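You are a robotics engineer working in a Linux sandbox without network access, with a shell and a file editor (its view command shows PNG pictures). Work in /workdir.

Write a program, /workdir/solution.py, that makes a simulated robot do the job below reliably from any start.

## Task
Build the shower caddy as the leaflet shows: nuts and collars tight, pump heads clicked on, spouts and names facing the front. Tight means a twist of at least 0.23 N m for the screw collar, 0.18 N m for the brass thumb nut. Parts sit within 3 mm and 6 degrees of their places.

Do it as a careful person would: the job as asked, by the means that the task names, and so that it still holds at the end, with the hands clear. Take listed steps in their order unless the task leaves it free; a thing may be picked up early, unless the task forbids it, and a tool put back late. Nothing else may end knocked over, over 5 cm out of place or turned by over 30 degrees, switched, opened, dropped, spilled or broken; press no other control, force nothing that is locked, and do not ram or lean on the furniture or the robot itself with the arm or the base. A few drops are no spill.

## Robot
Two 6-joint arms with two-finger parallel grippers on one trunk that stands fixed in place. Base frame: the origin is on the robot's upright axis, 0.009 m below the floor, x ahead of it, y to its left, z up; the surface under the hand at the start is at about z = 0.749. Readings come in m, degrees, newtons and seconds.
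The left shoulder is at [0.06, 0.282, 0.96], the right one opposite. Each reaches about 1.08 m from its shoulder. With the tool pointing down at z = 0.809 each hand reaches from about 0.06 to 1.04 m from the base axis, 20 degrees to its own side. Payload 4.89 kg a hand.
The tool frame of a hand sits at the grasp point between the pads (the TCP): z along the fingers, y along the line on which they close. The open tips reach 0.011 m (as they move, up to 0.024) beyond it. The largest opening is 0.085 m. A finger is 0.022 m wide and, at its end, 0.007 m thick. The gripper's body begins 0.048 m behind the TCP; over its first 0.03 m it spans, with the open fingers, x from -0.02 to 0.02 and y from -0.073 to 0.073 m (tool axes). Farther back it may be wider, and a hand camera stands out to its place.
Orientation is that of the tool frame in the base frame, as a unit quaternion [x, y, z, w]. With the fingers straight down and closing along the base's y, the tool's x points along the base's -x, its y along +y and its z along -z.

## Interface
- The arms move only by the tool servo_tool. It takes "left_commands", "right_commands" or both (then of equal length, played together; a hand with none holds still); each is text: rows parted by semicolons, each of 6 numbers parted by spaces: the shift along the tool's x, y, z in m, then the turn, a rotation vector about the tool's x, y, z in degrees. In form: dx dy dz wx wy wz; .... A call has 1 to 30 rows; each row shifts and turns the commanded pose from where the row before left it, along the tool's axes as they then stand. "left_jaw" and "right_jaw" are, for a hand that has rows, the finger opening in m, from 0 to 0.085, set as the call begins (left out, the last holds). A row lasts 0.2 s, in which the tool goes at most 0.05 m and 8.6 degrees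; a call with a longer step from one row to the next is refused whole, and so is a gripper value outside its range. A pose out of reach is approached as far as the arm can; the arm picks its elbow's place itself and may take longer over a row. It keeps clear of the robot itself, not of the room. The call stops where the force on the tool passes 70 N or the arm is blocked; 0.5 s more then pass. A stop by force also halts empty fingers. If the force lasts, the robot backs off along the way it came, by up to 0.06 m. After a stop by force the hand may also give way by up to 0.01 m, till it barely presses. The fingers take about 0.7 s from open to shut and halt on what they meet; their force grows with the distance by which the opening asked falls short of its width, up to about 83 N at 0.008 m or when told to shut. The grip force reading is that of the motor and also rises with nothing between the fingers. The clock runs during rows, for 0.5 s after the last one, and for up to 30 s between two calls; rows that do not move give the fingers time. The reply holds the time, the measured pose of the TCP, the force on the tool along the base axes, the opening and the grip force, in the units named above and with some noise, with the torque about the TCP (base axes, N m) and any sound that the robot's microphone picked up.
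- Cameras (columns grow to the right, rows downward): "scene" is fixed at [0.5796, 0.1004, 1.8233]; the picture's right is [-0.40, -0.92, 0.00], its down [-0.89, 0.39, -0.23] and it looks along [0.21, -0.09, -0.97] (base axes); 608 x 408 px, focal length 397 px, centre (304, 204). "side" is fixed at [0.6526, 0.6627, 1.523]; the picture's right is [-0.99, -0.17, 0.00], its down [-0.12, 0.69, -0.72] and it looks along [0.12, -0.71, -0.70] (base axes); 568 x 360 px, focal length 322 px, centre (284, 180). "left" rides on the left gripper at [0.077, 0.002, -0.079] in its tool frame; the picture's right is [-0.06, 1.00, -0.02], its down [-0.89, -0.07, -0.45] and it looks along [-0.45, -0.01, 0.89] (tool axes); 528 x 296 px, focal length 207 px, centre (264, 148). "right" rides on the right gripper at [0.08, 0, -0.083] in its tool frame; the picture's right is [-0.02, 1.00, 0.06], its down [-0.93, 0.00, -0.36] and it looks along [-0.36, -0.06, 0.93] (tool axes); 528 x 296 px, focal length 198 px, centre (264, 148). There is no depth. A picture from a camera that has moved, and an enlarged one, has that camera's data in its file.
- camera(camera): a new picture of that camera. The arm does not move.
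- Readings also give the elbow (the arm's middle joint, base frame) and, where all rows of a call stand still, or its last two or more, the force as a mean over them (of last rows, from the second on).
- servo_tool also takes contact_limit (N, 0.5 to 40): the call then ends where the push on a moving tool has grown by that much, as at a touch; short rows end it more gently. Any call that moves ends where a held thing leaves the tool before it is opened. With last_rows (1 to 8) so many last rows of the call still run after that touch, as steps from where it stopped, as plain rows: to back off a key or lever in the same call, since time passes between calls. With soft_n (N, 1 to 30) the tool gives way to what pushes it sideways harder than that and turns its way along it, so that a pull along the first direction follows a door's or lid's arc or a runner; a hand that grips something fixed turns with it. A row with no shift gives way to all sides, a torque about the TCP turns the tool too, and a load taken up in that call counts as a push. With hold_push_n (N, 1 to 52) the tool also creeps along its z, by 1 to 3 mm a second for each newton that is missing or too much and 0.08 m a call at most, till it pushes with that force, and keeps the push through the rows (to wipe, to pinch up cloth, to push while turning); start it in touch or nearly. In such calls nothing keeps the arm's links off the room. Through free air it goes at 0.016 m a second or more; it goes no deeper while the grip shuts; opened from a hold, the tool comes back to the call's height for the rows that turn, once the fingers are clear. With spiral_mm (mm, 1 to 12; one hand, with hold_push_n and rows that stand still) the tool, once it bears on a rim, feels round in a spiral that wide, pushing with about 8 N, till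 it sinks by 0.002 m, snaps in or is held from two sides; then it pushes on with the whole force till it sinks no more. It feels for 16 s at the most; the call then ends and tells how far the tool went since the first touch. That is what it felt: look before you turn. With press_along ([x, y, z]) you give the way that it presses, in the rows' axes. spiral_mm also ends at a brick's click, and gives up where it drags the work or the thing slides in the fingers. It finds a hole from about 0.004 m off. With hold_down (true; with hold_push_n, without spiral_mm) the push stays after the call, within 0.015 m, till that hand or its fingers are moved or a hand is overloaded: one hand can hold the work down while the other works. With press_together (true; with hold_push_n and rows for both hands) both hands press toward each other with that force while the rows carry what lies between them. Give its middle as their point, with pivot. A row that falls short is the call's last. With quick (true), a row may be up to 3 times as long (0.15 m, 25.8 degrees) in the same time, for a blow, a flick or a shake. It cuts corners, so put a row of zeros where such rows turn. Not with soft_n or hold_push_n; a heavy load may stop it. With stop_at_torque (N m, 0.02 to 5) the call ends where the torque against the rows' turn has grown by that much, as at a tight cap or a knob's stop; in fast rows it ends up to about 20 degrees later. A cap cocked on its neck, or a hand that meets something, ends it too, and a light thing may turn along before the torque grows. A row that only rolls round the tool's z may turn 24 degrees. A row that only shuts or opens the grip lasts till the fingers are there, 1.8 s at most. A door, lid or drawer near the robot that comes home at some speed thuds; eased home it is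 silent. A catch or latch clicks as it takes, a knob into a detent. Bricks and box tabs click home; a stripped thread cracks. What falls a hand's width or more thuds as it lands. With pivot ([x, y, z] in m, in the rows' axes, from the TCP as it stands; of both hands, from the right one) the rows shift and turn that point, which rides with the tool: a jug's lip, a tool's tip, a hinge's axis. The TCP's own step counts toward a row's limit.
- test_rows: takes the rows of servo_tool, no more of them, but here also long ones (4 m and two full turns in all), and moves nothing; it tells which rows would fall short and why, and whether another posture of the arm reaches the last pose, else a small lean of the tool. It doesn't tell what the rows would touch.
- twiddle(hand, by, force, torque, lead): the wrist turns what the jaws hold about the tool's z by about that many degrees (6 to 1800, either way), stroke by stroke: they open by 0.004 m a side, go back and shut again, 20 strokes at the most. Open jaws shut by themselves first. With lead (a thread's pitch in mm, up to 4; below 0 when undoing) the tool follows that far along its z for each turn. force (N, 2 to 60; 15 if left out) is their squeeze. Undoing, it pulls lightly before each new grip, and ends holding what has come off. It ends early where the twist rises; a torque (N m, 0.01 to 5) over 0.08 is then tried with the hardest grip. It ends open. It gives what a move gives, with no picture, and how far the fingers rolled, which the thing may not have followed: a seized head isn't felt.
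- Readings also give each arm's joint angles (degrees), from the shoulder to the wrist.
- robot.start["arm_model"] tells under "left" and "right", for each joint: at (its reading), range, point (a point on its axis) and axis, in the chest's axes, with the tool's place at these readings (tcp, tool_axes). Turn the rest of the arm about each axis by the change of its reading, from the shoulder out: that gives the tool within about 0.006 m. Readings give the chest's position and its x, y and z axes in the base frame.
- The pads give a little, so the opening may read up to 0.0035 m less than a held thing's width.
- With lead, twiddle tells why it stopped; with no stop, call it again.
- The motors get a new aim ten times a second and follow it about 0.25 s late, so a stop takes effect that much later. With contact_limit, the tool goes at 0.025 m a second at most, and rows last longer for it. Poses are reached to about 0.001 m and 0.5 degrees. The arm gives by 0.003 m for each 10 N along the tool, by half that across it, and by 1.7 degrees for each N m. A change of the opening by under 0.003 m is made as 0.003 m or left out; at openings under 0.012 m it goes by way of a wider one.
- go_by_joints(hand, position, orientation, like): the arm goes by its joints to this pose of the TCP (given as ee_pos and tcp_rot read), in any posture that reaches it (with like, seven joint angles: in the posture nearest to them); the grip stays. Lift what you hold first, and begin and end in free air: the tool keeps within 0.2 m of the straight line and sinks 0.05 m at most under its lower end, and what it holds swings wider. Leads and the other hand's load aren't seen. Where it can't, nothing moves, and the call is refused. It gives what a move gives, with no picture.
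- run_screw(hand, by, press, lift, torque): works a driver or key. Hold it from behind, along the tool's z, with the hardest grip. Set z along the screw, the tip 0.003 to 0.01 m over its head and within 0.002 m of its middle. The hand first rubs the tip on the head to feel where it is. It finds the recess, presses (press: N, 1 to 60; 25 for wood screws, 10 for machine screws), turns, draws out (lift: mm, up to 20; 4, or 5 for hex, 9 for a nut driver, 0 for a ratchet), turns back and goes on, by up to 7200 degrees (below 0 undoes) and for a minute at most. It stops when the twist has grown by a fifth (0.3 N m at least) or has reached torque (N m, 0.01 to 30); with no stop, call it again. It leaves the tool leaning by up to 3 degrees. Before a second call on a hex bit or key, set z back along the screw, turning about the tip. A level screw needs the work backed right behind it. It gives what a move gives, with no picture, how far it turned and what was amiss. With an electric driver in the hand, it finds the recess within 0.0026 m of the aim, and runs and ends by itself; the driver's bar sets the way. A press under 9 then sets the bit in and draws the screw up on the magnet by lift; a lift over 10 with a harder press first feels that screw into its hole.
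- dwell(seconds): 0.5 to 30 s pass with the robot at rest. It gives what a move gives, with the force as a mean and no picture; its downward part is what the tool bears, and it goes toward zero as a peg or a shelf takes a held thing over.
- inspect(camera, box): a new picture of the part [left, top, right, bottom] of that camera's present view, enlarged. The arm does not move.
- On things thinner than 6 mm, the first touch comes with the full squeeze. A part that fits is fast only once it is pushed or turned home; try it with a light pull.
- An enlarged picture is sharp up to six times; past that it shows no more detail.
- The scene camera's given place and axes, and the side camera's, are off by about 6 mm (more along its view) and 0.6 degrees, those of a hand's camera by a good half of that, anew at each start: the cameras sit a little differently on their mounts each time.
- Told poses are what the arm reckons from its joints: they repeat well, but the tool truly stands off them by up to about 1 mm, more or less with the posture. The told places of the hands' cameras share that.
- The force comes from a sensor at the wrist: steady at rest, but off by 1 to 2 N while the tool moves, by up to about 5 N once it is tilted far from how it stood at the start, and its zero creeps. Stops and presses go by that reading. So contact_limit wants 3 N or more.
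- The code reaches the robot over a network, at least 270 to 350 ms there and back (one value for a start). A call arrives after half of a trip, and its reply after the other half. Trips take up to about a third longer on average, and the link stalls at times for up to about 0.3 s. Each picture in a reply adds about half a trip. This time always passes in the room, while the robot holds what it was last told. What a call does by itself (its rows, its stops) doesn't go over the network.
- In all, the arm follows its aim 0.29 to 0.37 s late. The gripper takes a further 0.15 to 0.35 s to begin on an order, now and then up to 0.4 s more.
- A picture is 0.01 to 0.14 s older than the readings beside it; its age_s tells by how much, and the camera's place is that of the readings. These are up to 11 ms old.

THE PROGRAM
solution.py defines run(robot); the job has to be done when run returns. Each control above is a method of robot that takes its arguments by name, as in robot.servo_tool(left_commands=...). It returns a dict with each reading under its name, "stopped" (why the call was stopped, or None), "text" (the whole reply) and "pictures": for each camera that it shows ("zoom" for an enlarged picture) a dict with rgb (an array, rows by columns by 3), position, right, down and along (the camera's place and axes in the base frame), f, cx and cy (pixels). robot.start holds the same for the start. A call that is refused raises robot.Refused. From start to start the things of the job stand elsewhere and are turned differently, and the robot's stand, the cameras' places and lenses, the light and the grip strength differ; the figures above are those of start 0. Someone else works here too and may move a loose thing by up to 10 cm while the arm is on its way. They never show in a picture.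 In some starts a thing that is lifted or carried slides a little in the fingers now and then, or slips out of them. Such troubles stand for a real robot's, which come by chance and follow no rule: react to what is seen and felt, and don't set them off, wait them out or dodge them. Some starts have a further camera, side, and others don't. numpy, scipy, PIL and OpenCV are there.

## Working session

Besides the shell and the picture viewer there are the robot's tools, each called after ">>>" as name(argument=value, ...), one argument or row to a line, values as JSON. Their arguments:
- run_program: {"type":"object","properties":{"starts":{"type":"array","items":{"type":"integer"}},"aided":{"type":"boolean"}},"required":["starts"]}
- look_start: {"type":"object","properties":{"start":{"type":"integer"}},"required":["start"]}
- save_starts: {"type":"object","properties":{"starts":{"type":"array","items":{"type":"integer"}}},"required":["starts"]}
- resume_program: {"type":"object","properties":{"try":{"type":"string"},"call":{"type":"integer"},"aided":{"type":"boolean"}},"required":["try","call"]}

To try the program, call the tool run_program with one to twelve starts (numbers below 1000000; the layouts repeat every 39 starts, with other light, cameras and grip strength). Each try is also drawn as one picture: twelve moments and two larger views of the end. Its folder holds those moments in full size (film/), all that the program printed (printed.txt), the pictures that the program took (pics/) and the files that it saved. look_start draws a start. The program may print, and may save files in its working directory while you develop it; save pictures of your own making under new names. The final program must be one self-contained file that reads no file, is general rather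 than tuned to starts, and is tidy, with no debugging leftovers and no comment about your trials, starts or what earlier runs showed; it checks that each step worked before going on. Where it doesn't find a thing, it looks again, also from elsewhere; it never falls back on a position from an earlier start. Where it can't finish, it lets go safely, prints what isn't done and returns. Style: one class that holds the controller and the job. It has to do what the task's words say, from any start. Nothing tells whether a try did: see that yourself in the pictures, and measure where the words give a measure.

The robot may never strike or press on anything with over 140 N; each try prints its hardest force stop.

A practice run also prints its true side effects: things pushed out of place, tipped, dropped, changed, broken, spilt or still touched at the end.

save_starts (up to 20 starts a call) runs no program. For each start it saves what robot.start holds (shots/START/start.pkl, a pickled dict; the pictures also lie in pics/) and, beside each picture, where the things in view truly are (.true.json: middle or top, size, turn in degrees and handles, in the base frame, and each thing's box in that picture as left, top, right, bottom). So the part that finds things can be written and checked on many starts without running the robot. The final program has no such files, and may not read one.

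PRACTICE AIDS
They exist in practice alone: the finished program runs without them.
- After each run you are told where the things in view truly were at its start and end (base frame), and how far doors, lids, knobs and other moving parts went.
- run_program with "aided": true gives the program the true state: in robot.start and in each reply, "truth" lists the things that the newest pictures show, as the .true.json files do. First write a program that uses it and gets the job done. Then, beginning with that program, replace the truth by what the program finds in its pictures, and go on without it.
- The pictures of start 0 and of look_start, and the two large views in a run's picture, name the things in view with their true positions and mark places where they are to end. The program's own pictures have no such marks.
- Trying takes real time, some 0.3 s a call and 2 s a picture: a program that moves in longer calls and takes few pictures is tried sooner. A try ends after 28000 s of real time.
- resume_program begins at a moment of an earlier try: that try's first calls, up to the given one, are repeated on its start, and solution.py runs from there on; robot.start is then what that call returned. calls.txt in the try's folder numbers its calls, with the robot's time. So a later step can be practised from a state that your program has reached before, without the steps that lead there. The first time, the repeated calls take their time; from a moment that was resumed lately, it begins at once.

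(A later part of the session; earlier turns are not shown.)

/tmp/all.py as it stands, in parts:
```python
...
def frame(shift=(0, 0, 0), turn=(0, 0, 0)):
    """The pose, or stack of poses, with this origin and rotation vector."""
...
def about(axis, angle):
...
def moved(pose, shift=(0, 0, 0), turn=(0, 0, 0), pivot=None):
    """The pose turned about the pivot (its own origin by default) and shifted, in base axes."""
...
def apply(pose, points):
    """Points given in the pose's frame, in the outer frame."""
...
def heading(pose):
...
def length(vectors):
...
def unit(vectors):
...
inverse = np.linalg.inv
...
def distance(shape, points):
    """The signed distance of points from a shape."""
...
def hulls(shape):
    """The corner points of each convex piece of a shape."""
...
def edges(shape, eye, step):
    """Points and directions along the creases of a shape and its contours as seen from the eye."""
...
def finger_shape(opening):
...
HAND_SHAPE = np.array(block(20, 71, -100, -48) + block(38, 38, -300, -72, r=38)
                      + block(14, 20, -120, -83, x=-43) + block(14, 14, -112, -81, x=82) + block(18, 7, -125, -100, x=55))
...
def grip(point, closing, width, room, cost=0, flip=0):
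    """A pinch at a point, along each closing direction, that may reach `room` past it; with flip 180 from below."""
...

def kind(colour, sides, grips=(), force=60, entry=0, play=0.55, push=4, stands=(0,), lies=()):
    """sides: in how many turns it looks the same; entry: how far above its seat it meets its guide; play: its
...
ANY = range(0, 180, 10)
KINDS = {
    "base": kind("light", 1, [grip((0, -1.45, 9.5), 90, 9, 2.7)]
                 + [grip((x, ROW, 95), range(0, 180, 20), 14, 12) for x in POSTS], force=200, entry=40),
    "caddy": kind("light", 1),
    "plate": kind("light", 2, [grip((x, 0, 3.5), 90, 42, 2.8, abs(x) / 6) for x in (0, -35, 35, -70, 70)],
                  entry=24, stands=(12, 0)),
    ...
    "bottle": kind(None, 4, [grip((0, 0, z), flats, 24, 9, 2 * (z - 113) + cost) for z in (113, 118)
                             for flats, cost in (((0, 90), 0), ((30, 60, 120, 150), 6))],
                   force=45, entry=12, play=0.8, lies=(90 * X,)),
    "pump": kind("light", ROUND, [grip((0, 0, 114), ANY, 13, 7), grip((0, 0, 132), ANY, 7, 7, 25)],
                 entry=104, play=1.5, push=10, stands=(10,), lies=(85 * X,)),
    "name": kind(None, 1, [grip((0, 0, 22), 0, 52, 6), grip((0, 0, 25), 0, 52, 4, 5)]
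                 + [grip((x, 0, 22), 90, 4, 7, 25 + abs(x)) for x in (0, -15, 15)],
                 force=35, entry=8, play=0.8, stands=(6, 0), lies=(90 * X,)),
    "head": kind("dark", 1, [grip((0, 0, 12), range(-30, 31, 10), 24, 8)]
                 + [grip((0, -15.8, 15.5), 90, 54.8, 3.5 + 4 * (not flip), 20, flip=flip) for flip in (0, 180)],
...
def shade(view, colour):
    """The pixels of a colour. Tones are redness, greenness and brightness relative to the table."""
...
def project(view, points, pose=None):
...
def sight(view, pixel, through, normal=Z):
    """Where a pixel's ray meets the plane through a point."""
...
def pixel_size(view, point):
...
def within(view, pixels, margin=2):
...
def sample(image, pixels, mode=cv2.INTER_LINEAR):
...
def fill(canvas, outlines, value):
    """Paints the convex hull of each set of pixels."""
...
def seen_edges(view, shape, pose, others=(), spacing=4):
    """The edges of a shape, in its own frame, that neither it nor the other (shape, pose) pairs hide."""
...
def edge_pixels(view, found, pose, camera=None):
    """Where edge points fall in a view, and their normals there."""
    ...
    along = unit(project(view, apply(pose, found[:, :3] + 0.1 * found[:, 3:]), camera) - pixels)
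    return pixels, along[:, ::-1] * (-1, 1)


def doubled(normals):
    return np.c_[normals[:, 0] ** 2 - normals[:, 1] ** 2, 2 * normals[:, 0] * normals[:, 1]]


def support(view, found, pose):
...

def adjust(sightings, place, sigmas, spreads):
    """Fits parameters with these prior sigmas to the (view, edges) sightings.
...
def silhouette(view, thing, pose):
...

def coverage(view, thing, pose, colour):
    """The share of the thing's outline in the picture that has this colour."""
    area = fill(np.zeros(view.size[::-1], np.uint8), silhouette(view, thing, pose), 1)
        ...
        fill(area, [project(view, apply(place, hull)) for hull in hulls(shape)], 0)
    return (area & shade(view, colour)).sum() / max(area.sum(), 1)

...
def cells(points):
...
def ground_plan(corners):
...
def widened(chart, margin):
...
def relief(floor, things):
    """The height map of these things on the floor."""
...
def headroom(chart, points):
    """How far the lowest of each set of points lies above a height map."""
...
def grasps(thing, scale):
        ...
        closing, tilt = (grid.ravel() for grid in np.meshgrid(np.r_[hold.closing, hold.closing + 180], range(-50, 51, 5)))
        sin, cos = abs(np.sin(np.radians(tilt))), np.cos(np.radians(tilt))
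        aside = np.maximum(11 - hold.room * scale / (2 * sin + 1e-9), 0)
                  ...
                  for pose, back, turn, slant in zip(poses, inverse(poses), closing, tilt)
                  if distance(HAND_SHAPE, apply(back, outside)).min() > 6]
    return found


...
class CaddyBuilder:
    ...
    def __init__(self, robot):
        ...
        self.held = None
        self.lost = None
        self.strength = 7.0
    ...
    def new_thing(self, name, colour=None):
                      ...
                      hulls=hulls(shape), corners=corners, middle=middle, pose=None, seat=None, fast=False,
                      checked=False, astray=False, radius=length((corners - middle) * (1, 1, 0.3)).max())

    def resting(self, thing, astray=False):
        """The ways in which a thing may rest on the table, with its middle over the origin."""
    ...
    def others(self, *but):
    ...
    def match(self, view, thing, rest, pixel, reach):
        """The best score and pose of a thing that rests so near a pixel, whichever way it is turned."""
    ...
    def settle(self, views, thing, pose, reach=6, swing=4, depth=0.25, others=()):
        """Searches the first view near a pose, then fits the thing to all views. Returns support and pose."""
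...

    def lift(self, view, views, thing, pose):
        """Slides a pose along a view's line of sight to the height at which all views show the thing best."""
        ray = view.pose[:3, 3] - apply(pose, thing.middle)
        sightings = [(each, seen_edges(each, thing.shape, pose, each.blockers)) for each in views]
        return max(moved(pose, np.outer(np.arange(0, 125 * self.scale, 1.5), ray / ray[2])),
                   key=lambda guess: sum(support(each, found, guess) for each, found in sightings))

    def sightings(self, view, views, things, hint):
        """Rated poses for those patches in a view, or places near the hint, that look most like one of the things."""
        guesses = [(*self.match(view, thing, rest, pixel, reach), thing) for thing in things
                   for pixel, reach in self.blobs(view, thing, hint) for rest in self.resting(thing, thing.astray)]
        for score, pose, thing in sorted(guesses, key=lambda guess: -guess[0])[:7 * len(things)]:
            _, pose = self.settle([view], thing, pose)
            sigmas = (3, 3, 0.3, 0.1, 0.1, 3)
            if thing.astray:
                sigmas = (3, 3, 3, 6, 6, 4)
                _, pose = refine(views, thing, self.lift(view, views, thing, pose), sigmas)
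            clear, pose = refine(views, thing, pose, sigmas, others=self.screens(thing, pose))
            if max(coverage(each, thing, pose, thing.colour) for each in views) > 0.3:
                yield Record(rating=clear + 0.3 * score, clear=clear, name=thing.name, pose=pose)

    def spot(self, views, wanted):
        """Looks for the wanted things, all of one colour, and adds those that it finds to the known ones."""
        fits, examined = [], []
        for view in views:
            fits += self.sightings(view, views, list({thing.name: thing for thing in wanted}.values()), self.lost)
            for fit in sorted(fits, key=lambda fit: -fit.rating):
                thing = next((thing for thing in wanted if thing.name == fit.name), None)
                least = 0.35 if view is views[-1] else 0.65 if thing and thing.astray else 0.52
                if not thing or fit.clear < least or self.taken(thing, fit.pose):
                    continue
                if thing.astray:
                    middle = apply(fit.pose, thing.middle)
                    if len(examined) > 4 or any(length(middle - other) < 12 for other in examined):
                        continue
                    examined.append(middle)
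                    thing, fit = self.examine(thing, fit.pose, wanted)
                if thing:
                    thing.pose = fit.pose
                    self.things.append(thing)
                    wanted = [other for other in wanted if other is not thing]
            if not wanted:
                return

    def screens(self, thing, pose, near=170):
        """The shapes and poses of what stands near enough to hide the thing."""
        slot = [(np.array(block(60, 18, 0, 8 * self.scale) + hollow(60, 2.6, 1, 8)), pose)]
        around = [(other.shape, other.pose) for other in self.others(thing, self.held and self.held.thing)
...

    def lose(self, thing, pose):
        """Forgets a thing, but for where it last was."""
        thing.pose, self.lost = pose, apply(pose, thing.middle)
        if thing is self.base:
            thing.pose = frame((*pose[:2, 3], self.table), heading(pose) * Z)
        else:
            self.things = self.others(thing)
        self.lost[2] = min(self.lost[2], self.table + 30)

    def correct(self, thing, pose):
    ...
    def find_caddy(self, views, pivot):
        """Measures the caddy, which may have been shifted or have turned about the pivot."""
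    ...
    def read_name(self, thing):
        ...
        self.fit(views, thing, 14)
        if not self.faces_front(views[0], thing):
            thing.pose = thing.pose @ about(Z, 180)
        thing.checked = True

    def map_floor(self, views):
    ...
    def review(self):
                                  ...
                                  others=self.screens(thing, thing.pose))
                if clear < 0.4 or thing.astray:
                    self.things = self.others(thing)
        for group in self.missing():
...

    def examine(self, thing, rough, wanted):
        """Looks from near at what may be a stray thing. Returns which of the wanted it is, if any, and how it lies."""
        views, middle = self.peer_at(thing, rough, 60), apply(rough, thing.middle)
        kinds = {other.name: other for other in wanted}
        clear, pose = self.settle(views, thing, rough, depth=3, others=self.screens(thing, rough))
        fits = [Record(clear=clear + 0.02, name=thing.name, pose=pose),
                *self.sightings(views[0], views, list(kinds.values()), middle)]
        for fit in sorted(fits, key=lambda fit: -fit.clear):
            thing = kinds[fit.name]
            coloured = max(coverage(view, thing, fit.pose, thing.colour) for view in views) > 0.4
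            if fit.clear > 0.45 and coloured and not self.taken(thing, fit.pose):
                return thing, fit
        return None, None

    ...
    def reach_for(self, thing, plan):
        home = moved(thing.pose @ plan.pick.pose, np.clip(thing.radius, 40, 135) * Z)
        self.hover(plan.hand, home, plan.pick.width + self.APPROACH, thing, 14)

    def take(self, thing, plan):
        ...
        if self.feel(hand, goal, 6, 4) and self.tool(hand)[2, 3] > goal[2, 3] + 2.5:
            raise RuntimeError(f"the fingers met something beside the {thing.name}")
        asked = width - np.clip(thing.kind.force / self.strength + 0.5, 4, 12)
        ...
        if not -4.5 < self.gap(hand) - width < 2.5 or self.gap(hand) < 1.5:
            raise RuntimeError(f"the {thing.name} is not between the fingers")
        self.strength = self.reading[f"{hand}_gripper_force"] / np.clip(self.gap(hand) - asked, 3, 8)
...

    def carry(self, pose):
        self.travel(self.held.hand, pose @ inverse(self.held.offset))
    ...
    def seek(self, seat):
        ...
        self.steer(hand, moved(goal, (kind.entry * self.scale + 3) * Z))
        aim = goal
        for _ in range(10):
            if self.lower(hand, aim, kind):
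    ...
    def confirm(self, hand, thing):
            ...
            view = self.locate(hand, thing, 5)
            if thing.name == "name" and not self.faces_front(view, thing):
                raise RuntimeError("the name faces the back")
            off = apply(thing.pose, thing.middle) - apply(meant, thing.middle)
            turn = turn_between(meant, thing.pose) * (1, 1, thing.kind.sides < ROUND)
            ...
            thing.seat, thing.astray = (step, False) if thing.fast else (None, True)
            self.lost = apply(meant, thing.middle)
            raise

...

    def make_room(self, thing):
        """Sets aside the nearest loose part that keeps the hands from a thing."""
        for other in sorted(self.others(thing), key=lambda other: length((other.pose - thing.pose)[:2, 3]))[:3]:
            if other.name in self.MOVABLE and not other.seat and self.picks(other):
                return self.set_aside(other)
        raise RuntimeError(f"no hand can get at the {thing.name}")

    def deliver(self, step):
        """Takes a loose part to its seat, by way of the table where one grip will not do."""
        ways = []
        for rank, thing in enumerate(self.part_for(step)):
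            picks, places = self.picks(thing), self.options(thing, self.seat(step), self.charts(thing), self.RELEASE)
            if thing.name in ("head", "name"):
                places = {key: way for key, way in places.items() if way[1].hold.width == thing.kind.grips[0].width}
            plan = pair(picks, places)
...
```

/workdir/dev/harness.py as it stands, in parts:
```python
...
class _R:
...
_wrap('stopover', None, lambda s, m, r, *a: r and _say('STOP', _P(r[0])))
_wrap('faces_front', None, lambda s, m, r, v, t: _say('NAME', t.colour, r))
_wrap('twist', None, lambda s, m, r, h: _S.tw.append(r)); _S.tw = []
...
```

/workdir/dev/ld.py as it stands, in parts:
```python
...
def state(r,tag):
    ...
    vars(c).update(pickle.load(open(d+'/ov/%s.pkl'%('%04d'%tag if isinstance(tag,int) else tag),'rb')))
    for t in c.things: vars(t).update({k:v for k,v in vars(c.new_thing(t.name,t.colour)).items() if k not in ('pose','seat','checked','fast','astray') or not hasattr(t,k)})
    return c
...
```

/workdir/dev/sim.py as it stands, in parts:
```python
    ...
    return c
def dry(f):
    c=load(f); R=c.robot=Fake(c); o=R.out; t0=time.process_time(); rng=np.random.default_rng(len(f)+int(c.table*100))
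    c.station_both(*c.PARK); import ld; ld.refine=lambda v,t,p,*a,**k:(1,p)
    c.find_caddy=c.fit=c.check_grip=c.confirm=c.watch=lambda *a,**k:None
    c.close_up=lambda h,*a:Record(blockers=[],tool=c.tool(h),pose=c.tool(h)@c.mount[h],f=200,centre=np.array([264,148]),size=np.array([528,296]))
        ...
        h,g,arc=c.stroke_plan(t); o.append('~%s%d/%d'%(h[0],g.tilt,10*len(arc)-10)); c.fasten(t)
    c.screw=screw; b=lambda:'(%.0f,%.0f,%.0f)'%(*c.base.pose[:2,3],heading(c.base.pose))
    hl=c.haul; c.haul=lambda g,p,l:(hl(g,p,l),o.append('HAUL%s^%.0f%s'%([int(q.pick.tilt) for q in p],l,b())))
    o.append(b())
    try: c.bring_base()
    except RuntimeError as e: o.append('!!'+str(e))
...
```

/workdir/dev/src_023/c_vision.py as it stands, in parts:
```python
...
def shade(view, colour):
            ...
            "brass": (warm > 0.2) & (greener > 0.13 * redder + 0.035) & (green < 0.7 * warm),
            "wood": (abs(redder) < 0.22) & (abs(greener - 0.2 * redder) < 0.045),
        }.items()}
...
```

View /workdir/view/a.png

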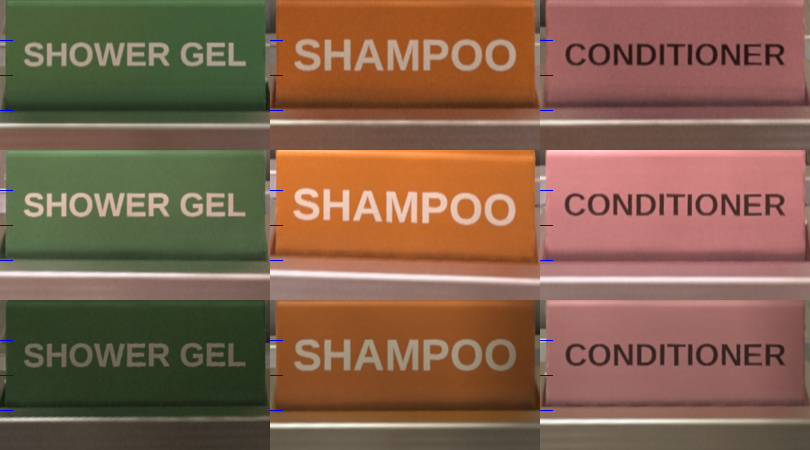

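```bash
cd /workdir/dev && cat > p11.py <<'E'
from ed import *
# ---- vision
method('focused','''
def heeding(view, heed):
    """A view in which the edges count only by this share at each pixel."""
    heed = np.float32(0.1 + 0.9 * heed)
    return Record(**dict(vars(view), grain=view.grain * heed[..., None],
                         heed=heed if view.heed is None else heed * view.heed))


def focused(view, thing, pose):
    """A near view of a name plate with those edges played down that do not border on its colour."""
    size = thing.radius / pixel_size(view, pose[:3, 3])
    if thing.name != "name" or size < 55 or shade(view, thing.colour).sum() < 0.04 * size ** 2:
        return view
    return heeding(view, cv2.dilate(shade(view, thing.colour), np.ones((7, 7))))
''')
sub("return pixels, along[:, ::-1] * (-1, 1)","return pixels, along[..., ::-1] * (-1, 1)")
method('doubled','''
def doubled(normals):
    return np.stack([normals[..., 0] ** 2 - normals[..., 1] ** 2, 2 * normals[..., 0] * normals[..., 1]], axis=-1)
''')
method('support','''
def support(view, found, poses):
    """From 0 to 1, for one pose or each of several: how well the picture shows these edges."""
    if len(found) < 12:
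        return 0.0
    pixels, normals = edge_pixels(view, found, poses)
    return ((sample(view.grain, pixels) * doubled(normals)).sum(-1) * within(view, pixels)).mean(-1)
''')
method('blobs','''
    def explained(self, view, colour):
        """The pixels of the fingers and of the known things of a colour."""
        known = [outline for thing in self.things if thing.colour == colour
                 for outline in silhouette(view, thing, thing.pose)]
        known += [project(view, apply(place, hull)) for shape, place in view.blockers for hull in hulls(shape)]
        return fill(np.zeros(view.size[::-1], np.uint8), known, 1)

    def unexplained(self, view, colour):
        """A view without the edges, and without the patches of a colour, that known things account for."""
        known = np.zeros_like(view.grain)
        for thing in self.things:
            pixels, normals = edge_pixels(view, seen_edges(view, thing.shape, thing.pose, spacing=2), thing.pose)
            np.add.at(known, tuple(np.round(pixels).astype(int).T[::-1]), doubled(normals))
        alike = np.clip(30 * (unit(view.grain) * cv2.GaussianBlur(known, (0, 0), 1.5)).sum(-1), 0, 1)
        rest, view = shade(view, colour) & (1 - self.explained(view, colour)), heeding(view, 1 - alike)
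        view.masks = {**view.masks, colour: rest}
        return view

    def on_table(self, point):
        return 500 < point[0] < 1170 and -1 < self.floor[cells(point)] - self.table < 50

    def blobs(self, view, thing):
        """The middle pixel and the half extent of each patch of the thing's colour that nothing known explains."""
        explained = cv2.dilate(self.explained(view, thing.colour), np.ones((7, 7)))
        mask = cv2.morphologyEx(shade(view, thing.colour) & (1 - explained), cv2.MORPH_OPEN, np.ones((3, 3)))
        _, _, stats, middles = cv2.connectedComponentsWithStats(mask)
        least = max(0.15 * np.prod(np.sort(np.ptp(thing.corners, axis=0))[:2]), 40)
        for (_, _, wide, high, area), pixel in zip(stats[1:], middles[1:]):
            point = sight(view, pixel, (self.table + thing.middle[2]) * Z)
            size = pixel_size(view, point)
            if self.on_table(point) and least < area * size ** 2 < 40 * thing.radius ** 2 + 9000:
                yield pixel, max(max(wide, high) * size, thing.astray * np.ptp(thing.corners, axis=0).max()) / 2
''')
method('lift','''
    def lift(self, view, views, thing, pose):
        """Slides a pose along a view's line of sight, and tips it, until all views show the thing best."""
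        middle = apply(pose, thing.middle)
        ray = view.pose[:3, 3] - middle
        hinge = unit(np.cross(ray, pose[:3, np.ptp(thing.corners, axis=0).argmax()]))
        tips, heights = np.mgrid[-27:28:3, -3:130 * self.scale:1.5].reshape(2, -1)
        guesses = moved(pose, np.outer(heights, ray / ray[2]), np.outer(tips, hinge), middle)
        borne = self.borne(thing, guesses)
        scores = sum(support(each, seen_edges(each, thing.shape, pose, each.blockers, 6), guesses[borne])
                     for each in views if borne.any()) / len(views) - abs(tips[borne]) / 600
        return guesses[borne][scores.argmax()] if borne.any() else pose

    def borne(self, thing, poses):
        """Whether a thing in each of these poses has something under it and is not sunk in the table."""
        corners = apply(poses, thing.corners)
        return ((headroom(widened(relief(self.floor, self.things), 8), corners) < 10)
                & (corners[..., 2].min(-1) > self.table - 5))
''')
method('sightings','''
    def sightings(self, view, views, things, hints):
        """Rated poses for those patches in a view, or places near the hints, that look most like one of the things."""
        hints = [(project(view, point), reach) for point, reach in hints]
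        guesses = [(*self.match(view, thing, rest, pixel, reach), thing) for thing in things
                   for pixel, reach in [*hints, *self.blobs(view, thing)] for rest in self.resting(thing, thing.astray)]
        for score, pose, thing in sorted(guesses, key=lambda guess: -guess[0])[:7 * len(things)]:
            _, pose = self.settle([view], thing, pose)
            sigmas = (3, 3, 0.3, 0.1, 0.1, 3)
            if thing.astray:
                sigmas = (3, 3, 3, 6, 6, 4)
                _, pose = refine(views, thing, self.lift(view, views, thing, pose), sigmas)
            clear, pose = refine(views, thing, pose, sigmas, others=self.screens(thing, pose))
            if not thing.astray or self.borne(thing, pose) and self.on_table(apply(pose, thing.middle)):
                yield Record(rating=clear + 0.3 * score, clear=clear, name=thing.name, pose=pose)

    def plausible(self, views, thing, pose, share=0.3):
        """Whether the place is vacant and has the thing's colour."""
        return max(coverage(view, thing, pose) for view in views) > share and not self.taken(thing, pose)
''')
sub('''def coverage(view, thing, pose, colour):
    """The share of the thing's outline in the picture that has this colour."""''','''def coverage(view, thing, pose):
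    """The share of the thing's outline in the picture that has its colour."""''')
sub("return (area & shade(view, colour)).sum()","return (area & shade(view, thing.colour)).sum()")
method('spot','''
    def spot(self, views, wanted):
        """Looks for the wanted things, all of one colour, and adds those that it finds to the known ones."""
        astray, fits, examined = wanted[0].astray, [], []
        searched = [self.unexplained(view, wanted[0].colour) for view in views] if astray else views
        hints = [(point, 100) for point in self.lost[-2:]] + [(self.base.pose[:3, 3], 170)] if astray else []
        for view in searched:
            fits += self.sightings(view, searched, list({thing.name: thing for thing in wanted}.values()), hints)
            for fit in sorted(fits, key=lambda fit: -fit.rating):
                thing = next((thing for thing in wanted if thing.name == fit.name), None)
                least = (0.35 - 0.1 * astray) if view is searched[-1] else 0.52
                if not thing or fit.clear < least or not self.plausible(views, thing, fit.pose):
                    continue
                if astray:
                    middle = apply(fit.pose, thing.middle)
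                    if len(examined) > 4 or any(length(middle - other) < 12 for other in examined):
                        continue
                    examined.append(middle)
                    thing, fit = self.examine(thing, fit.pose, wanted)
                if thing:
                    thing.pose = fit.pose
                    self.things.append(thing)
                    wanted = [other for other in wanted if other is not thing]
            if not wanted:
                return
''')
method('examine','''
    def examine(self, thing, rough, wanted):
        """Looks from near at what may be a stray thing. Returns which of the wanted it is, if any, and how it lies."""
        views, kinds = self.peer_at(thing, rough, 60), {other.name: other for other in wanted}
        searched = [self.unexplained(view, thing.colour) for view in views]
        clear, pose = self.settle(searched, thing, rough, depth=3, others=self.screens(thing, rough))
        fits = [Record(clear=clear + 0.02, name=thing.name, pose=pose),
                *self.sightings(searched[0], searched, list(kinds.values()), [(apply(rough, thing.middle), 40)])]
        for fit in sorted(fits, key=lambda fit: -fit.clear):
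            if fit.clear > 0.45 and self.plausible(views, kinds[fit.name], fit.pose, 0.4):
                return kinds[fit.name], fit
        return None, None
''')
sub("self.lost = None","self.lost = []")
method('lose','''
    def lose(self, thing, pose):
        """Forgets a thing, but for where it last was."""
        if thing is self.base:
            thing.pose = frame((*pose[:2, 3], self.table), heading(pose) * Z)
        else:
            self.things = self.others(thing)
            self.lost.append(np.r_[apply(pose, thing.middle)[:2], self.table + 20])
''')
sub("""            self.lost = apply(meant, thing.middle)
""","")
sub("""                if clear < 0.4 or thing.astray:
                    self.things = self.others(thing)""","""                if clear < 0.4:
                    self.lose(thing, thing.pose)""")
method('faces_front','''
    def lettered(self, view, thing):
        """A name plate's pose, turned so that the lettering is on its front and, if that is in view, upright."""
        facing = np.sign(apply(inverse(thing.pose), view.pose[:3, 3])[1])
        face = np.mgrid[-21:21:0.25, :1, 10.5:22:0.5].T[:, 0] + 2 * facing * Y
        tones = np.log(sample(view.light, project(view, apply(thing.pose, self.scale * face))).sum(-1) + 0.003)
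        strokes = abs(ndimage.gaussian_filter(tones, (2, 1)) - ndimage.gaussian_filter(tones, (2, 10))).mean(1)
        in_view = strokes.max() > 0.06
        pose = thing.pose @ about(Z, 180 * (in_view == (facing > 0)))
        if in_view and face[strokes.argmax(), 0, 2] < 13.5:
            return moved(pose, turn=180 * pose[:3, 1], pivot=apply(pose, thing.middle))
        return pose
''')
sub("""        if not self.faces_front(views[0], thing):
            thing.pose = thing.pose @ about(Z, 180)
        thing.checked = True
""","""        thing.pose, thing.checked = self.lettered(views[0], thing), True
""")
sub("""            if thing.name == "name" and not self.faces_front(view, thing):
                raise RuntimeError("the name faces the back")
""","""            if thing.name == "name":
                thing.pose = self.lettered(view, thing)
""")
# ---- grips
sub("""                             for flats, cost in (((0, 90), 0), ((30, 60, 120, 150), 6))],
""","""                             for flats, cost in (((0, 90), 0), ((30, 60, 120, 150), 6))]
                   + sideways((0, 0, 70), (0, 90), 48.2, 10),
""")
sub("""[grip((0, 0, 114), ANY, 13, 7), grip((0, 0, 132), ANY, 7, 7, 25)],
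""","""[grip((0, 0, 114), ANY, 13, 7), grip((0, 0, 132), ANY, 7, 7, 25)]
                 + sideways((0, 0, 35), 0, 5, 4) + sideways((0, 0, 84), 0, 15, 6) + sideways((0, 0, 118), 0, 13, 6),
""")
sub("""for x in (0, -15, 15)],
""","""for x in (0, -15, 15)]
                 + [hold for z in (5, 14, 23) for hold in sideways((0, 0, z), 0, 52, 1.3)],
""")
sub('''def kind(colour''','''def sideways(point, closing, width, room):
    """The same pinch from either side, for a thing that has fallen over."""
    return [grip(point, closing, width, room, 40, flip) for flip in (90, -90)]


def kind(colour''')
sub("""                  if distance(HAND_SHAPE, apply(back, outside)).min() > 6]
""","""                  if distance(HAND_SHAPE, apply(back, outside)).min() > 6
                  and (hold.flip % 180 == 0 or distance(fingers, apply(back, outside)).min() > 0)]
""")
sub("""        sin, cos = abs(""","""        fingers = finger_shape(hold.width * scale + 2)
        sin, cos = abs(""")
sub("""            if thing.name in ("head", "name"):""","""            if thing.name in ("bottle", "head", "name"):""")
method('picks','''
    def picks(self, thing, *ignored):
        """The ways to take a thing; where there is no other, with the fingers opened less than usual."""
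        charts = self.charts(thing, *ignored)
        for thing.slack in (self.APPROACH, self.RELEASE - 2):
            found = self.options(thing, thing.pose, charts, thing.slack)
            if found:
                break
        return found
''')
sub("self.hover(plan.hand, home, plan.pick.width + self.APPROACH, thing, 14)","self.hover(plan.hand, home, plan.pick.width + thing.slack, thing, 14)")
sub("checked=False, astray=False, radius","checked=False, astray=False, slack=self.APPROACH,\n                      radius")
method('make_room','''
    def make_room(self, thing):
        """Sets aside a loose part that keeps the hands from a thing."""
        loose = [other for other in self.others(thing) if other.name in self.MOVABLE and not other.seat]
        near = sorted(loose, key=lambda other: length((other.pose - thing.pose)[:2, 3]))[:4]
        for group in (group for count in (1, 2, 4) for group in itertools.combinations(near, count)):
            for other in group if self.picks(thing, *group) else ():
                if self.picks(other):
                    berth = self.new_thing("caddy")
                    berth.pose = frame((*apply(thing.pose, thing.middle)[:2], self.table))
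                    return self.set_aside(other, berth)
        self.lose(thing, thing.pose)
        raise RuntimeError(f"no hand can get at the {thing.name}")
''')
sub("""            raise RuntimeError(f"the fingers met something beside the {thing.name}")""","""            self.missed(thing, "the fingers met something beside it")""")
sub("""            raise RuntimeError(f"the {thing.name} is not between the fingers")""","""            self.missed(thing, "it is not between the fingers")""")
sub("""    def carry(self, pose):""","""    def missed(self, thing, reason):
        if thing.astray:
            self.lose(thing, thing.pose)
        raise RuntimeError(f"the {thing.name} was not gripped: {reason}")

    def carry(self, pose):""")
E
python3 p11.py && sed -i "s/_wrap('faces_front', None, lambda s, m, r, v, t: _say('NAME', t.colour, r))/_wrap('lettered', None, lambda s, m, r, v, t: _say('NAME', t.colour, turn_between(t.pose, r)))/" harness.py && sed -i "s/    for t in c.things: vars(t).update({k:v for k,v in vars(c.new_thing/    if not isinstance(c.lost,list): c.lost=[] if c.lost is None else [c.lost]\n&/" ld.py && cat > rv.py <<'E'
# offline reviews: rv.py run:n ...
from ld import *
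import multiprocessing as mp
def go(a):
    r,n=a.split(':'); c,V=review_views(r,int(n)); out=[a]; t0=time.process_time(); c.survey=lambda:V
    if 'F' in os.environ: c.things=[t for t in c.things if not t.astray]
    def ex(t,rough,w):
        cl=refine([c.unexplained(v,t.colour) for v in V],t,rough,(1,)*6,others=c.screens(t,rough))[0]
        out.append('\n   %s %s z%s %.2f t%.0f'%(t.name,apply(rough,t.middle),rough[:3,2],cl,time.process_time()-t0))
        return (t,Record(pose=rough)) if cl>.5 else (None,None)
    c.examine=ex; c.review(); return ' '.join(out)+' missing %s cpu %.0f'%([t.name for g in c.missing() for t in g],time.process_time()-t0)
if __name__=='__main__':
    for r in mp.Pool(2).imap(go,sys.argv[1:]): print(r,flush=True)
E
ls ../runs/021_start25/ov/pre*|head -4; F=1 python3 rv.py 023_19:420 023_17:389 023_16:124 023_15:205 023_19:209 023_19:268
```

```text
../runs/021_start25/ov/pre0042.pkl
../runs/021_start25/ov/pre0092.pkl
../runs/021_start25/ov/pre0261.pkl
../runs/021_start25/ov/pre0472.pkl
023_19:420 
   pump [993.31 -78.69 832.77] z[ 0.08 -0.99 -0.08] 0.53 t30 missing [] cpu 30
023_17:389 
   pump [966.8  -31.4  750.04] z[0.35 0.93 0.07] 0.43 t33 
   pump [1064.17  298.13  812.3 ] z[0.14 0.06 0.99] 0.37 t34 
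   pump [1122.09  -65.61  766.73] z[-0.26 -0.92  0.3 ] 0.29 t34 
   pump [1148.1  -112.17  808.63] z[-0.11  0.03  0.99] 0.33 t35 missing ['pump'] cpu 35
023_16:124 
   bottle [835.16 506.4  759.05] z[ 0.92  0.39 -0.  ] 0.72 t9 
   bottle [937.63 552.   799.39] z[ 0.01 -0.    1.  ] 0.85 t15 
   head [700.47 393.01 741.21] z[-0.32 -0.05  0.95] 0.76 t32 missing [] cpu 32
023_15:205 
   plate [758.22 -44.95 749.13] z[-0.02 -0.    1.  ] 0.85 t9 missing ['rack'] cpu 12
023_19:209 
   plate [733.13  42.19 758.9 ] z[-0.01 -0.    1.  ] 0.86 t9 
   nut [771.49 262.36 758.3 ] z[-0.06  0.01  1.  ] 0.77 t17 missing [] cpu 17
023_19:268 
   nut [771.33 262.54 758.48] z[-0.05  0.    1.  ] 0.76 t33 missing ['plate'] cpu 33
```

```bash
cd /workdir/dev && cat > d1.py <<'E'
from ld import *
for r,n,p,name in (('023_19',420,(794,62,769),'pump'),('023_19',268,(902,25,867),'plate')):
    c,V=review_views(r,n); c.find_caddy(V,c.base.pose[:3,3]); t=c.new_thing(name); t.astray=True; c.things=[x for x in c.things if not x.astray]; t0=time.time(); U=[c.unexplained(v,'light') for v in V]; print(r,c.lost,c.base.pose[:3,3],heading(c.base.pose),'%.1f'%(time.time()-t0))
    for v in U[:2]:
        t0=time.time()
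        for px,reach in [(project(v,c.base.pose[:3,3]),170),*c.blobs(v,t)]:
            s,P=c.match(v,t,c.resting(t,True)[-1],px,reach); m=apply(P,t.middle)
            if length(m-p)>100 and reach!=170: continue
            c1,P1=c.settle([v],t,P); P2=c.lift(v,U,t,P1); c3,P3=refine(U,t,P2,(3,3,3,6,6,4)); c4,P4=refine(U,t,P3,(3,3,3,6,6,4),others=c.screens(t,P3))
            print(' %.0f'%reach,'%.2f'%s,m,'%.2f %.2f %.2f'%(c1,c3,c4),apply(P2,t.middle),apply(P4,t.middle),P4[:3,2],c.borne(t,P4),c.plausible(V,t,P4))
        print('  t %.1f'%(time.time()-t0))
    if name=='pump':
        ims=[]
        for v in U[:2]:
            w=Record(**vars(v)); w.light=np.dstack([length(v.grain),length(v.grain),shade(v,'light')*.7]).astype('f4')**2.2; ims.append(crop(w,(880,20,770),200,out=480))
        mont(ims,2,'../view/a.png',1)
E
python3 d1.py
```

```text
023_19 [array([886.89, -95.7 , 780.34])] [871.8   24.74 751.51] -88.9252030583761 0.7
 170 0.91 [1086.93    6.39  759.59] 0.45 0.32 0.31 [1055.49   -7.72  818.1 ] [1058.64  -10.08  814.82] [ 0.14  0.99 -0.03] True True
 75 0.51 [794.26  63.62 759.59] 0.38 0.36 0.36 [792.39  61.07 771.59] [793.44  60.14 770.6 ] [ 0.39 -0.89  0.22] True True
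  t 2.3
 170 0.73 [1097.17   52.38  759.59] 0.17 0.11 0.17 [1072.     51.69  786.57] [1073.03   56.34  783.69] [-0.46 -0.85 -0.23] True True
 75 0.40 [792.76  69.02 759.59] 0.29 0.30 0.34 [794.51  65.7  759.59] [793.84  59.92 770.11] [ 0.4  -0.89  0.21] True True
  t 3.5
023_19 [array([899.71,  22.09, 780.34])] [871.68  23.98 751.3 ] -88.92407978860258 0.6
 170 1.51 [1062.73   45.01  753.55] 0.41 0.23 0.29 [1050.46   43.17  753.51] [1047.95   41.25  753.48] [ 0.08 -0.08  0.99] False True
  t 1.1
 170 1.03 [1048.96  112.61  753.55] 0.20 0.20 0.23 [1037.08  120.79  759.55] [1036.    122.7   766.08] [0.07 0.03 1.  ] True True
  t 0.5
```

View /workdir/view/a.png

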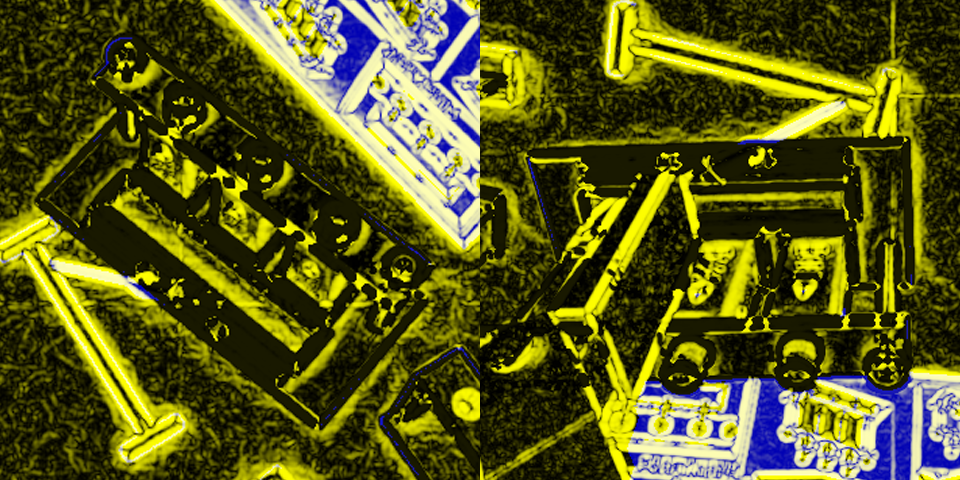

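```bash
cd /workdir/dev && cat > p12.py <<'E'
from ed import *
method('unexplained','''
    def unexplained(self, view, colour):
        """A view without the edges, and the patches of a colour, that known things or the leaflet account for."""
        known = np.zeros_like(view.grain)
        for thing in self.things:
            found = seen_edges(view, thing.shape, thing.pose, self.screens(thing, thing.pose, 30), 2)
            pixels, normals = edge_pixels(view, found, thing.pose)
            np.add.at(known, tuple(np.round(pixels).astype(int).T[::-1]), doubled(normals))
        known = cv2.GaussianBlur(known, (0, 0), 1.5)
        alike = np.minimum(30 * length(known), 1) * np.clip(7 * (unit(view.grain) * unit(known)).sum(-1) - 5.5, 0, 1)
        square = np.float32(view.centre + [(0, 0), (99, 0), (99, 99), (0, 99)])
        ground = np.float32(ground_plan(np.array([sight(view, pixel, self.table * Z) for pixel in square])))
        top = cv2.warpPerspective(np.uint8(self.table_top()), cv2.getPerspectiveTransform(ground, square), view.size)
        rest = shade(view, colour) & top & (1 - self.explained(view, colour))
        view = heeding(view, (1 - alike) * (0.4 + 0.6 * top if colour == "light" else 1))
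        view.masks = {**view.masks, colour: rest} if colour == "light" else view.masks
        return view
''')
method('on_table','''
    def table_top(self):
        return abs(self.floor - self.table - 24) < 25
''')
sub("""            if self.on_table(point) and least < area * size ** 2 < 40 * thing.radius ** 2 + 9000:""",
"""            if 500 < point[0] < 1170 and top[cells(point)] and least < area * size ** 2 < 40 * thing.radius ** 2 + 9000:""")
sub("""        least = max(0.15 * np.prod(np.sort(np.ptp(thing.corners, axis=0))[:2]), 40)""",
"""        top, least = self.table_top(), max(0.15 * np.prod(np.sort(np.ptp(thing.corners, axis=0))[:2]), 40)""")
sub("self.borne(thing, pose) and self.on_table(apply(pose, thing.middle)):","self.borne(thing, pose):")
method('borne','''
    def borne(self, thing, poses):
        """Whether a thing in each of these poses has something under it and is not sunk in the table."""
        corners, chart = apply(poses, thing.corners), relief(np.minimum(self.floor, self.table + 12), self.things)
        return (headroom(widened(chart, 10), corners) < 10) & (corners[..., 2].min(-1) > self.table - 5)
''')
sub("""            self.lost.append(np.r_[apply(pose, thing.middle)[:2], self.table + 20])""",
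"""            self.lost = [*self.lost[-2:], Record(name=thing.name, pose=thing.pose, spot=(*pose[:2, 3], self.table))]""")
sub("[(point, 100) for point in self.lost[-2:]]","[(lost.spot, 100) for lost in self.lost]")
sub("""        for score, pose, thing in sorted(guesses,""","""        guesses += [(0.9, lost.pose, thing) for thing in things for lost in self.lost if lost.name == thing.name]
        for score, pose, thing in sorted(guesses,""")
sub("""        aim = goal
""","""        aim, thing.pose = goal, seat
""")
E
python3 p12.py; sed -i "s/c.lost=\[\] if c.lost is None else \[c.lost\]/c.lost=[] if c.lost is None else [Record(name='',spot=c.lost)]/" ld.py; F=1 python3 rv.py 023_19:420 023_17:389 023_19:268 023_17:315 021_25:42 021_25:261
```

```text
023_19:420 
   pump [793.32  60.23 770.87] z[ 0.39 -0.89  0.22] 0.47 t30 
   pump [1086.76  282.8   841.12] z[ 0.03 -0.1   0.99] 0.29 t31 missing ['pump'] cpu 31
023_17:389 
   pump [966.79 -31.42 750.08] z[0.35 0.93 0.07] 0.43 t27 missing ['pump'] cpu 27
023_19:268 
   plate [907.59  26.42 852.9 ] z[ 0.02 -0.1   0.99] 0.51 t31 
   nut [771.33 262.54 758.48] z[-0.05  0.    1.  ] 0.76 t39 missing [] cpu 39
023_17:315 
   pump [966.72 -31.35 750.2 ] z[0.35 0.93 0.07] 0.44 t27 missing ['pump'] cpu 27
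021_25:42 
   tray [725.31  19.07 748.74] z[0.03 0.08 1.  ] 0.86 t9 
   nut [ 791.09 -189.18  744.51] z[-0.91 -0.1  -0.39] 0.58 t22 missing [] cpu 22
021_25:261 
   head [778.56 304.06 740.06] z[-0.02 -0.    1.  ] 0.71 t20 
   nut [708.13 -59.52 737.64] z[-0.02  0.01  1.  ] 0.76 t33 
   nut [ 797.26 -279.12  750.38] z[0.9  0.08 0.43] 0.45 t87 
   nut [ 793.74 -199.05  740.97] z[0.92 0.07 0.39] 0.43 t88 
   nut [ 785.9  -164.32  750.85] z[-0.94 -0.32 -0.1 ] 0.43 t89 
   nut [ 807.33 -327.77  739.15] z[0.64 0.16 0.75] 0.32 t90 missing ['nut'] cpu 90
```

```bash
cd /workdir/dev && cat fl.py; cat > d2.py <<'E'
from ld import *
ims=[]
c=state('023_19','first'); V=first_views('023_19',c); t=c.known('nut')[1]
ims+=[crop(v,t.pose[:3,3],70,[(t,t.pose)]) for v in (V[0],V[3])]; ims.append(crop(V[0],(771,262,755),70))
c.things=c.others(*c.known('nut'))
for v in V[:2]: print([(f.pose[:2,3].round(),round(f.clear,2),round(f.rating,2),[round(float(coverage(w,t,f.pose)),1) for w in V]) for f in c.sightings(v,V,[t],[])])
c=state('023_15','first'); V=first_views('023_15',c); t=c.new_thing('rack')
for v in V[:7:2]:
    F=list(c.sightings(v,V,[t],[])); print([(f.pose[:2,3].round(),round(heading(f.pose)),round(f.clear,2),round(max(coverage(w,t,f.pose) for w in V),2),c.taken(t,f.pose)) for f in F if length(f.pose[:2,3]-(883,-341))<80])
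ims+=[crop(v,(883,-341,800),140) for v in (V[0],V[4])]; w=Record(**vars(V[0])); w.light=np.dstack([shade(V[0],'wood')]*3).astype('f4'); ims.append(crop(w,(883,-341,800),140))
mont(ims,3,'../view/a.png',1)
E
python3 d2.py | sed 's/np.float64//g; s/array//g'
```

```text
# offline first look on saved runs: fl.py 018_7 ...  (writes /tmp/cN.pkl), compares with the truth
from ld import *
import multiprocessing as mp
def go(r):
    i=int(r.split('_')[1]); c0=state(r,'first'); c=CaddyBuilder(Record(start=start(i%39))); c.lens,c.mount,c.reading=c0.lens,c0.mount,c0.reading
    c.review=lambda:0; c.survey=lambda:first_views(r,c); t0=time.process_time(); c.first_look()
    pickle.dump({k:getattr(c,k) for k in ('scale','table','floor','things','base')},open('/tmp/c%d.pkl'%i,'wb'))
    ch=['%s@%.0f,%.0f(%.0f)'%(t.name,*t.pose[:2,3],d) for t in c.things for d in [min([length((t.pose-o.pose)[:3,3]) for o in c0.known(t.name,t.colour)]+[999])] if d>3]
    return '%s cpu%.0f s%.4f missing %s weak %s changed %s'%(r,time.process_time()-t0,c.scale,[t.name for g in c.missing() for t in g],['%s %.2f'%(t.name,t.clear) for t in c.things if getattr(t,'clear',1)<.56],ch)
if __name__=='__main__':
    for o in mp.Pool(2).imap(go,sys.argv[1:]): print(o,flush=True)
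[(([ 643., -241.]), (0.82), (1.2), [0.7, 0.8, 0.7, 0.0, 0.8, 0.7, 0.7]), (([771., 262.]), (0.77), (1.08), [0.5, 0.6, 0.6, 0.7, 0.0, 0.6, 0.2]), (([887., 365.]), (0.81), (1.08), [0.3, 0.0, 0.9, 0.0, 0.0, 0.0, 0.0])]
[(([ 643., -241.]), (0.82), (1.17), [0.7, 0.8, 0.7, 0.0, 0.8, 0.7, 0.7]), (([771., 262.]), (0.77), (1.1), [0.5, 0.6, 0.6, 0.7, 0.0, 0.6, 0.2]), (([956., 349.]), (-0.01), (0.23), [0.0, 0.5, 0.0, 0.0, 0.0, 0.0, 0.0]), (([956., 349.]), (-0.01), (0.22), [0.0, 0.4, 0.0, 0.0, 0.0, 0.0, 0.0])]
[]
[]
[]
[]
```

View /workdir/view/a.png

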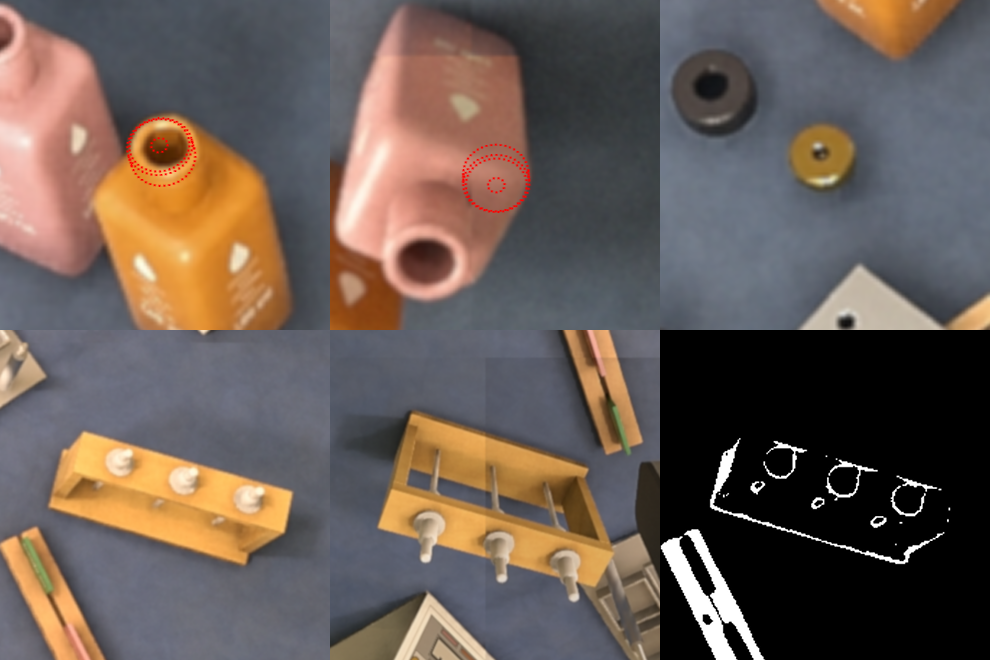

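```bash
cd /workdir/dev && python3 - <<'E'
from ed import *
sub('''"wood": (abs(redder) < 0.22) & (abs(greener - 0.2 * redder) < 0.045),''','''"wood": (warm > 0.15) & (abs(redder) < 0.45) & (abs(greener - 0.2 * redder) < 0.12),''')
sub("""            clear, pose = refine(views, thing, pose, sigmas, others=self.screens(thing, pose))
            if not thing.astray or self.borne(thing, pose):
""","""            clear, pose = refine(views, thing, pose, sigmas, others=self.screens(thing, pose))
            seen, whole = (len(seen_edges(view, thing.shape, pose, each)) for each in (self.screens(thing, pose), ()))
            if seen > 0.25 * whole and (not thing.astray or self.borne(thing, pose)):
""")
E
R=$(for s in $(seq 0 38); do ls -d ../runs/0{18,19,20,21,23}_start$s 2>/dev/null | tail -1; done | sed 's/.*runs.//; s/start//'); echo $R; time python3 fl.py $R
```

```text
018_1 018_4 018_5 018_7 020_8 020_9 020_10 019_11 019_12 019_13 019_14 023_15 023_16 023_17 023_19 021_21 021_23 021_25 020_30 021_33
018_1 cpu28 s0.9926 missing [] weak [] changed []
018_4 cpu30 s1.0029 missing [] weak [] changed ['nut@846,346(469)']
018_5 cpu29 s1.0793 missing [] weak [] changed []
018_7 cpu29 s0.9542 missing [] weak [] changed ['name@766,-211(8)', 'head@644,342(112)']
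020_8 cpu27 s1.0665 missing [] weak [] changed []
020_9 cpu67 s0.9949 missing [] weak [] changed []
020_10 cpu30 s0.9361 missing [] weak [] changed []
019_11 cpu26 s1.0802 missing [] weak [] changed ['name@760,-312(724)', 'name@753,-234(999)']
019_12 cpu28 s0.9910 missing [] weak [] changed []
019_13 cpu31 s0.9408 missing [] weak [] changed []
019_14 cpu32 s1.0115 missing [] weak [] changed []
023_15 cpu29 s0.9689 missing [] weak [] changed ['rack@884,-341(999)', 'pump@884,-341(51)']
023_16 cpu29 s1.0808 missing [] weak [] changed []
023_17 cpu68 s0.9685 missing [] weak [] changed []
023_19 cpu29 s1.0716 missing [] weak [] changed ['nut@771,262(155)']
021_21 cpu30 s0.9272 missing [] weak [] changed []
021_23 cpu28 s1.0607 missing [] weak [] changed []
021_25 cpu25 s0.9319 missing [] weak [] changed []
020_30 cpu25 s1.0262 missing [] weak [] changed []
021_33 cpu27 s0.9420 missing [] weak [] changed []
real	5m28.607s
user	10m43.429s
sys	0m2.206s
```

```bash
cd /workdir/dev && python3 - <<'E'
from ld import *
for f in sorted(glob.glob('looks/c*.pkl')):
    a=pickle.load(open(f,'rb')); 
    try: b=pickle.load(open('/tmp/'+f[6:],'rb'))
    except: continue
    ch=[(t.name,t.pose[:2,3].round()) for t in b['things'] if min([length((t.pose-o.pose)[:3,3]) for o in a['things'] if o.name==t.name]+[99])>3]
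    if ch: print(f,ch)
E
for i in 15 16 17 19; do cp /tmp/c$i.pkl looks/; done
cat > lie.py <<'E'
# dry run: can each kind be brought to its seat from each way of lying?
from sim import *
import sim
def go(a):
    name,k=a; out=[]; t0=time.process_time()
    for hd in range(0,360,72):
        c=load('looks/c19.pkl'); R=c.robot=Fake(c); o=R.out; c.station_both(*c.PARK); stub(c,o)
        for s in c.steps:
            if s.name==name: break
            t=[t for t in c.known(s.name,s.colour) if not t.seat][0]; t.pose=c.seat(s); t.seat=s; c.fasten(t); s.done=True
        t=c.known(name,s.colour)[0]; t.astray=True; P=c.resting(t,True)[-len(t.kind.lies):][k]; t.pose=c.clearings(t,about(Z,[hd])@P,(830,330))[0]
        c.things=[x for x in c.things if x is t or x.name!=name]
        try: c.install(s)
        except RuntimeError as e: o.append('!!'+str(e)[:30])
        out.append(' '.join(x[4:] if x[3]==':' else x for x in o if x[0]!='~'))
    return '%s %s cpu%.0f: '%(name,KINDS[name].lies[k],time.process_time()-t0)+' | '.join(out)
if __name__=='__main__':
    for r in mp.Pool(2).imap(go,[(n,k) for n in sys.argv[1:] for k in range(len(KINDS[n].lies))]): print(r,flush=True)
E
python3 - <<'E'
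s=open('sim.py').read()
a=s.index("def dry(f):"); b=s.index("    c.screw=screw;")
body=s[a:b]
new='''def stub(c,o):
    import ld; ld.refine=lambda v,t,p,*a,**k:(1,p); rng=np.random.default_rng(int(c.table*100))
'''+body[body.index("    c.find_caddy="):]+'''    c.screw=screw
def dry(f):
    c=load(f); R=c.robot=Fake(c); o=R.out; t0=time.process_time(); c.station_both(*c.PARK); stub(c,o)
    '''
s=s[:a]+new+s[b+len("    c.screw=screw; "):]
open('sim.py','w').write(s)
E
time python3 lie.py bottle pump name head collar nut
```

```text
bottle [90.  0.  0.] cpu5: l-40(22) | l0(41) l-40(20) | l0(41) l-40(20) | l-40(22) | l50(27)
pump [85.  0.  0.] cpu4: l-35(19) | l0(41) l-35(18) | l-50(47) | l-35(20) | l50(28)
name [90.  0.  0.] cpu14: l40(62) r-15(12) | l0(40) l40(60) r-15(12) | l40(60) r-15(12) | l-40(61) l-15(8) | l-40(60) l-15(8)
head [  0. 180.   0.] cpu35: l-40(40) l40(40) l-15(8) | l40(41) r-40(41) l-15(8) | l-40(41) r-40(42) l-15(8) | l-40(41) r-40(42) l-15(8) | l40(41) r-40(41) l-15(8)
head [21.  0.  0.] cpu2: l-15(10) | l-10(28) | l-15(13) | l-15(9) | l-15(8)
head [ 0. 90.  0.] cpu22: l50(45) l-40(40) l-15(8) | l-40(41) l-15(8) | l-40(46) l-15(8) | l50(46) l-15(8) | l-45(44) l-15(8)
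head [ -0. -90.  -0.] cpu18: l50(45) l-15(8) | l-40(44) l-15(8) | l-50(57) l-15(8) | l-50(56) l-15(8) | l-40(43) l-15(8)
collar [180.   0.   0.] cpu11: l40(20) r-40(24) | l40(20) r-40(24) | l40(20) r-40(24) | l40(20) r-40(24) | l40(20) r-40(24)
collar [90.  0.  0.] cpu5: l-45(28) | l-40(28) l-40(26) | l-45(28) | l-45(30) | l-40(32)
nut [180.   0.   0.] cpu11: l40(21) l-40(20) | l40(21) l-40(20) | l40(22) l-40(20) | l40(22) l-40(20) | l40(22) l-40(20)
nut [90.  0.  0.] cpu6: l-40(23) l-40(21) | l50(25) l-40(20) | l-50(28) | l-40(24) | l-40(27)
nut [46.  0.  0.] cpu3: l20(16) | l-20(10) | l-10(8) | l-10(9) | l10(10)
real	1m8.853s
user	2m13.199s
sys	0m2.574s
```

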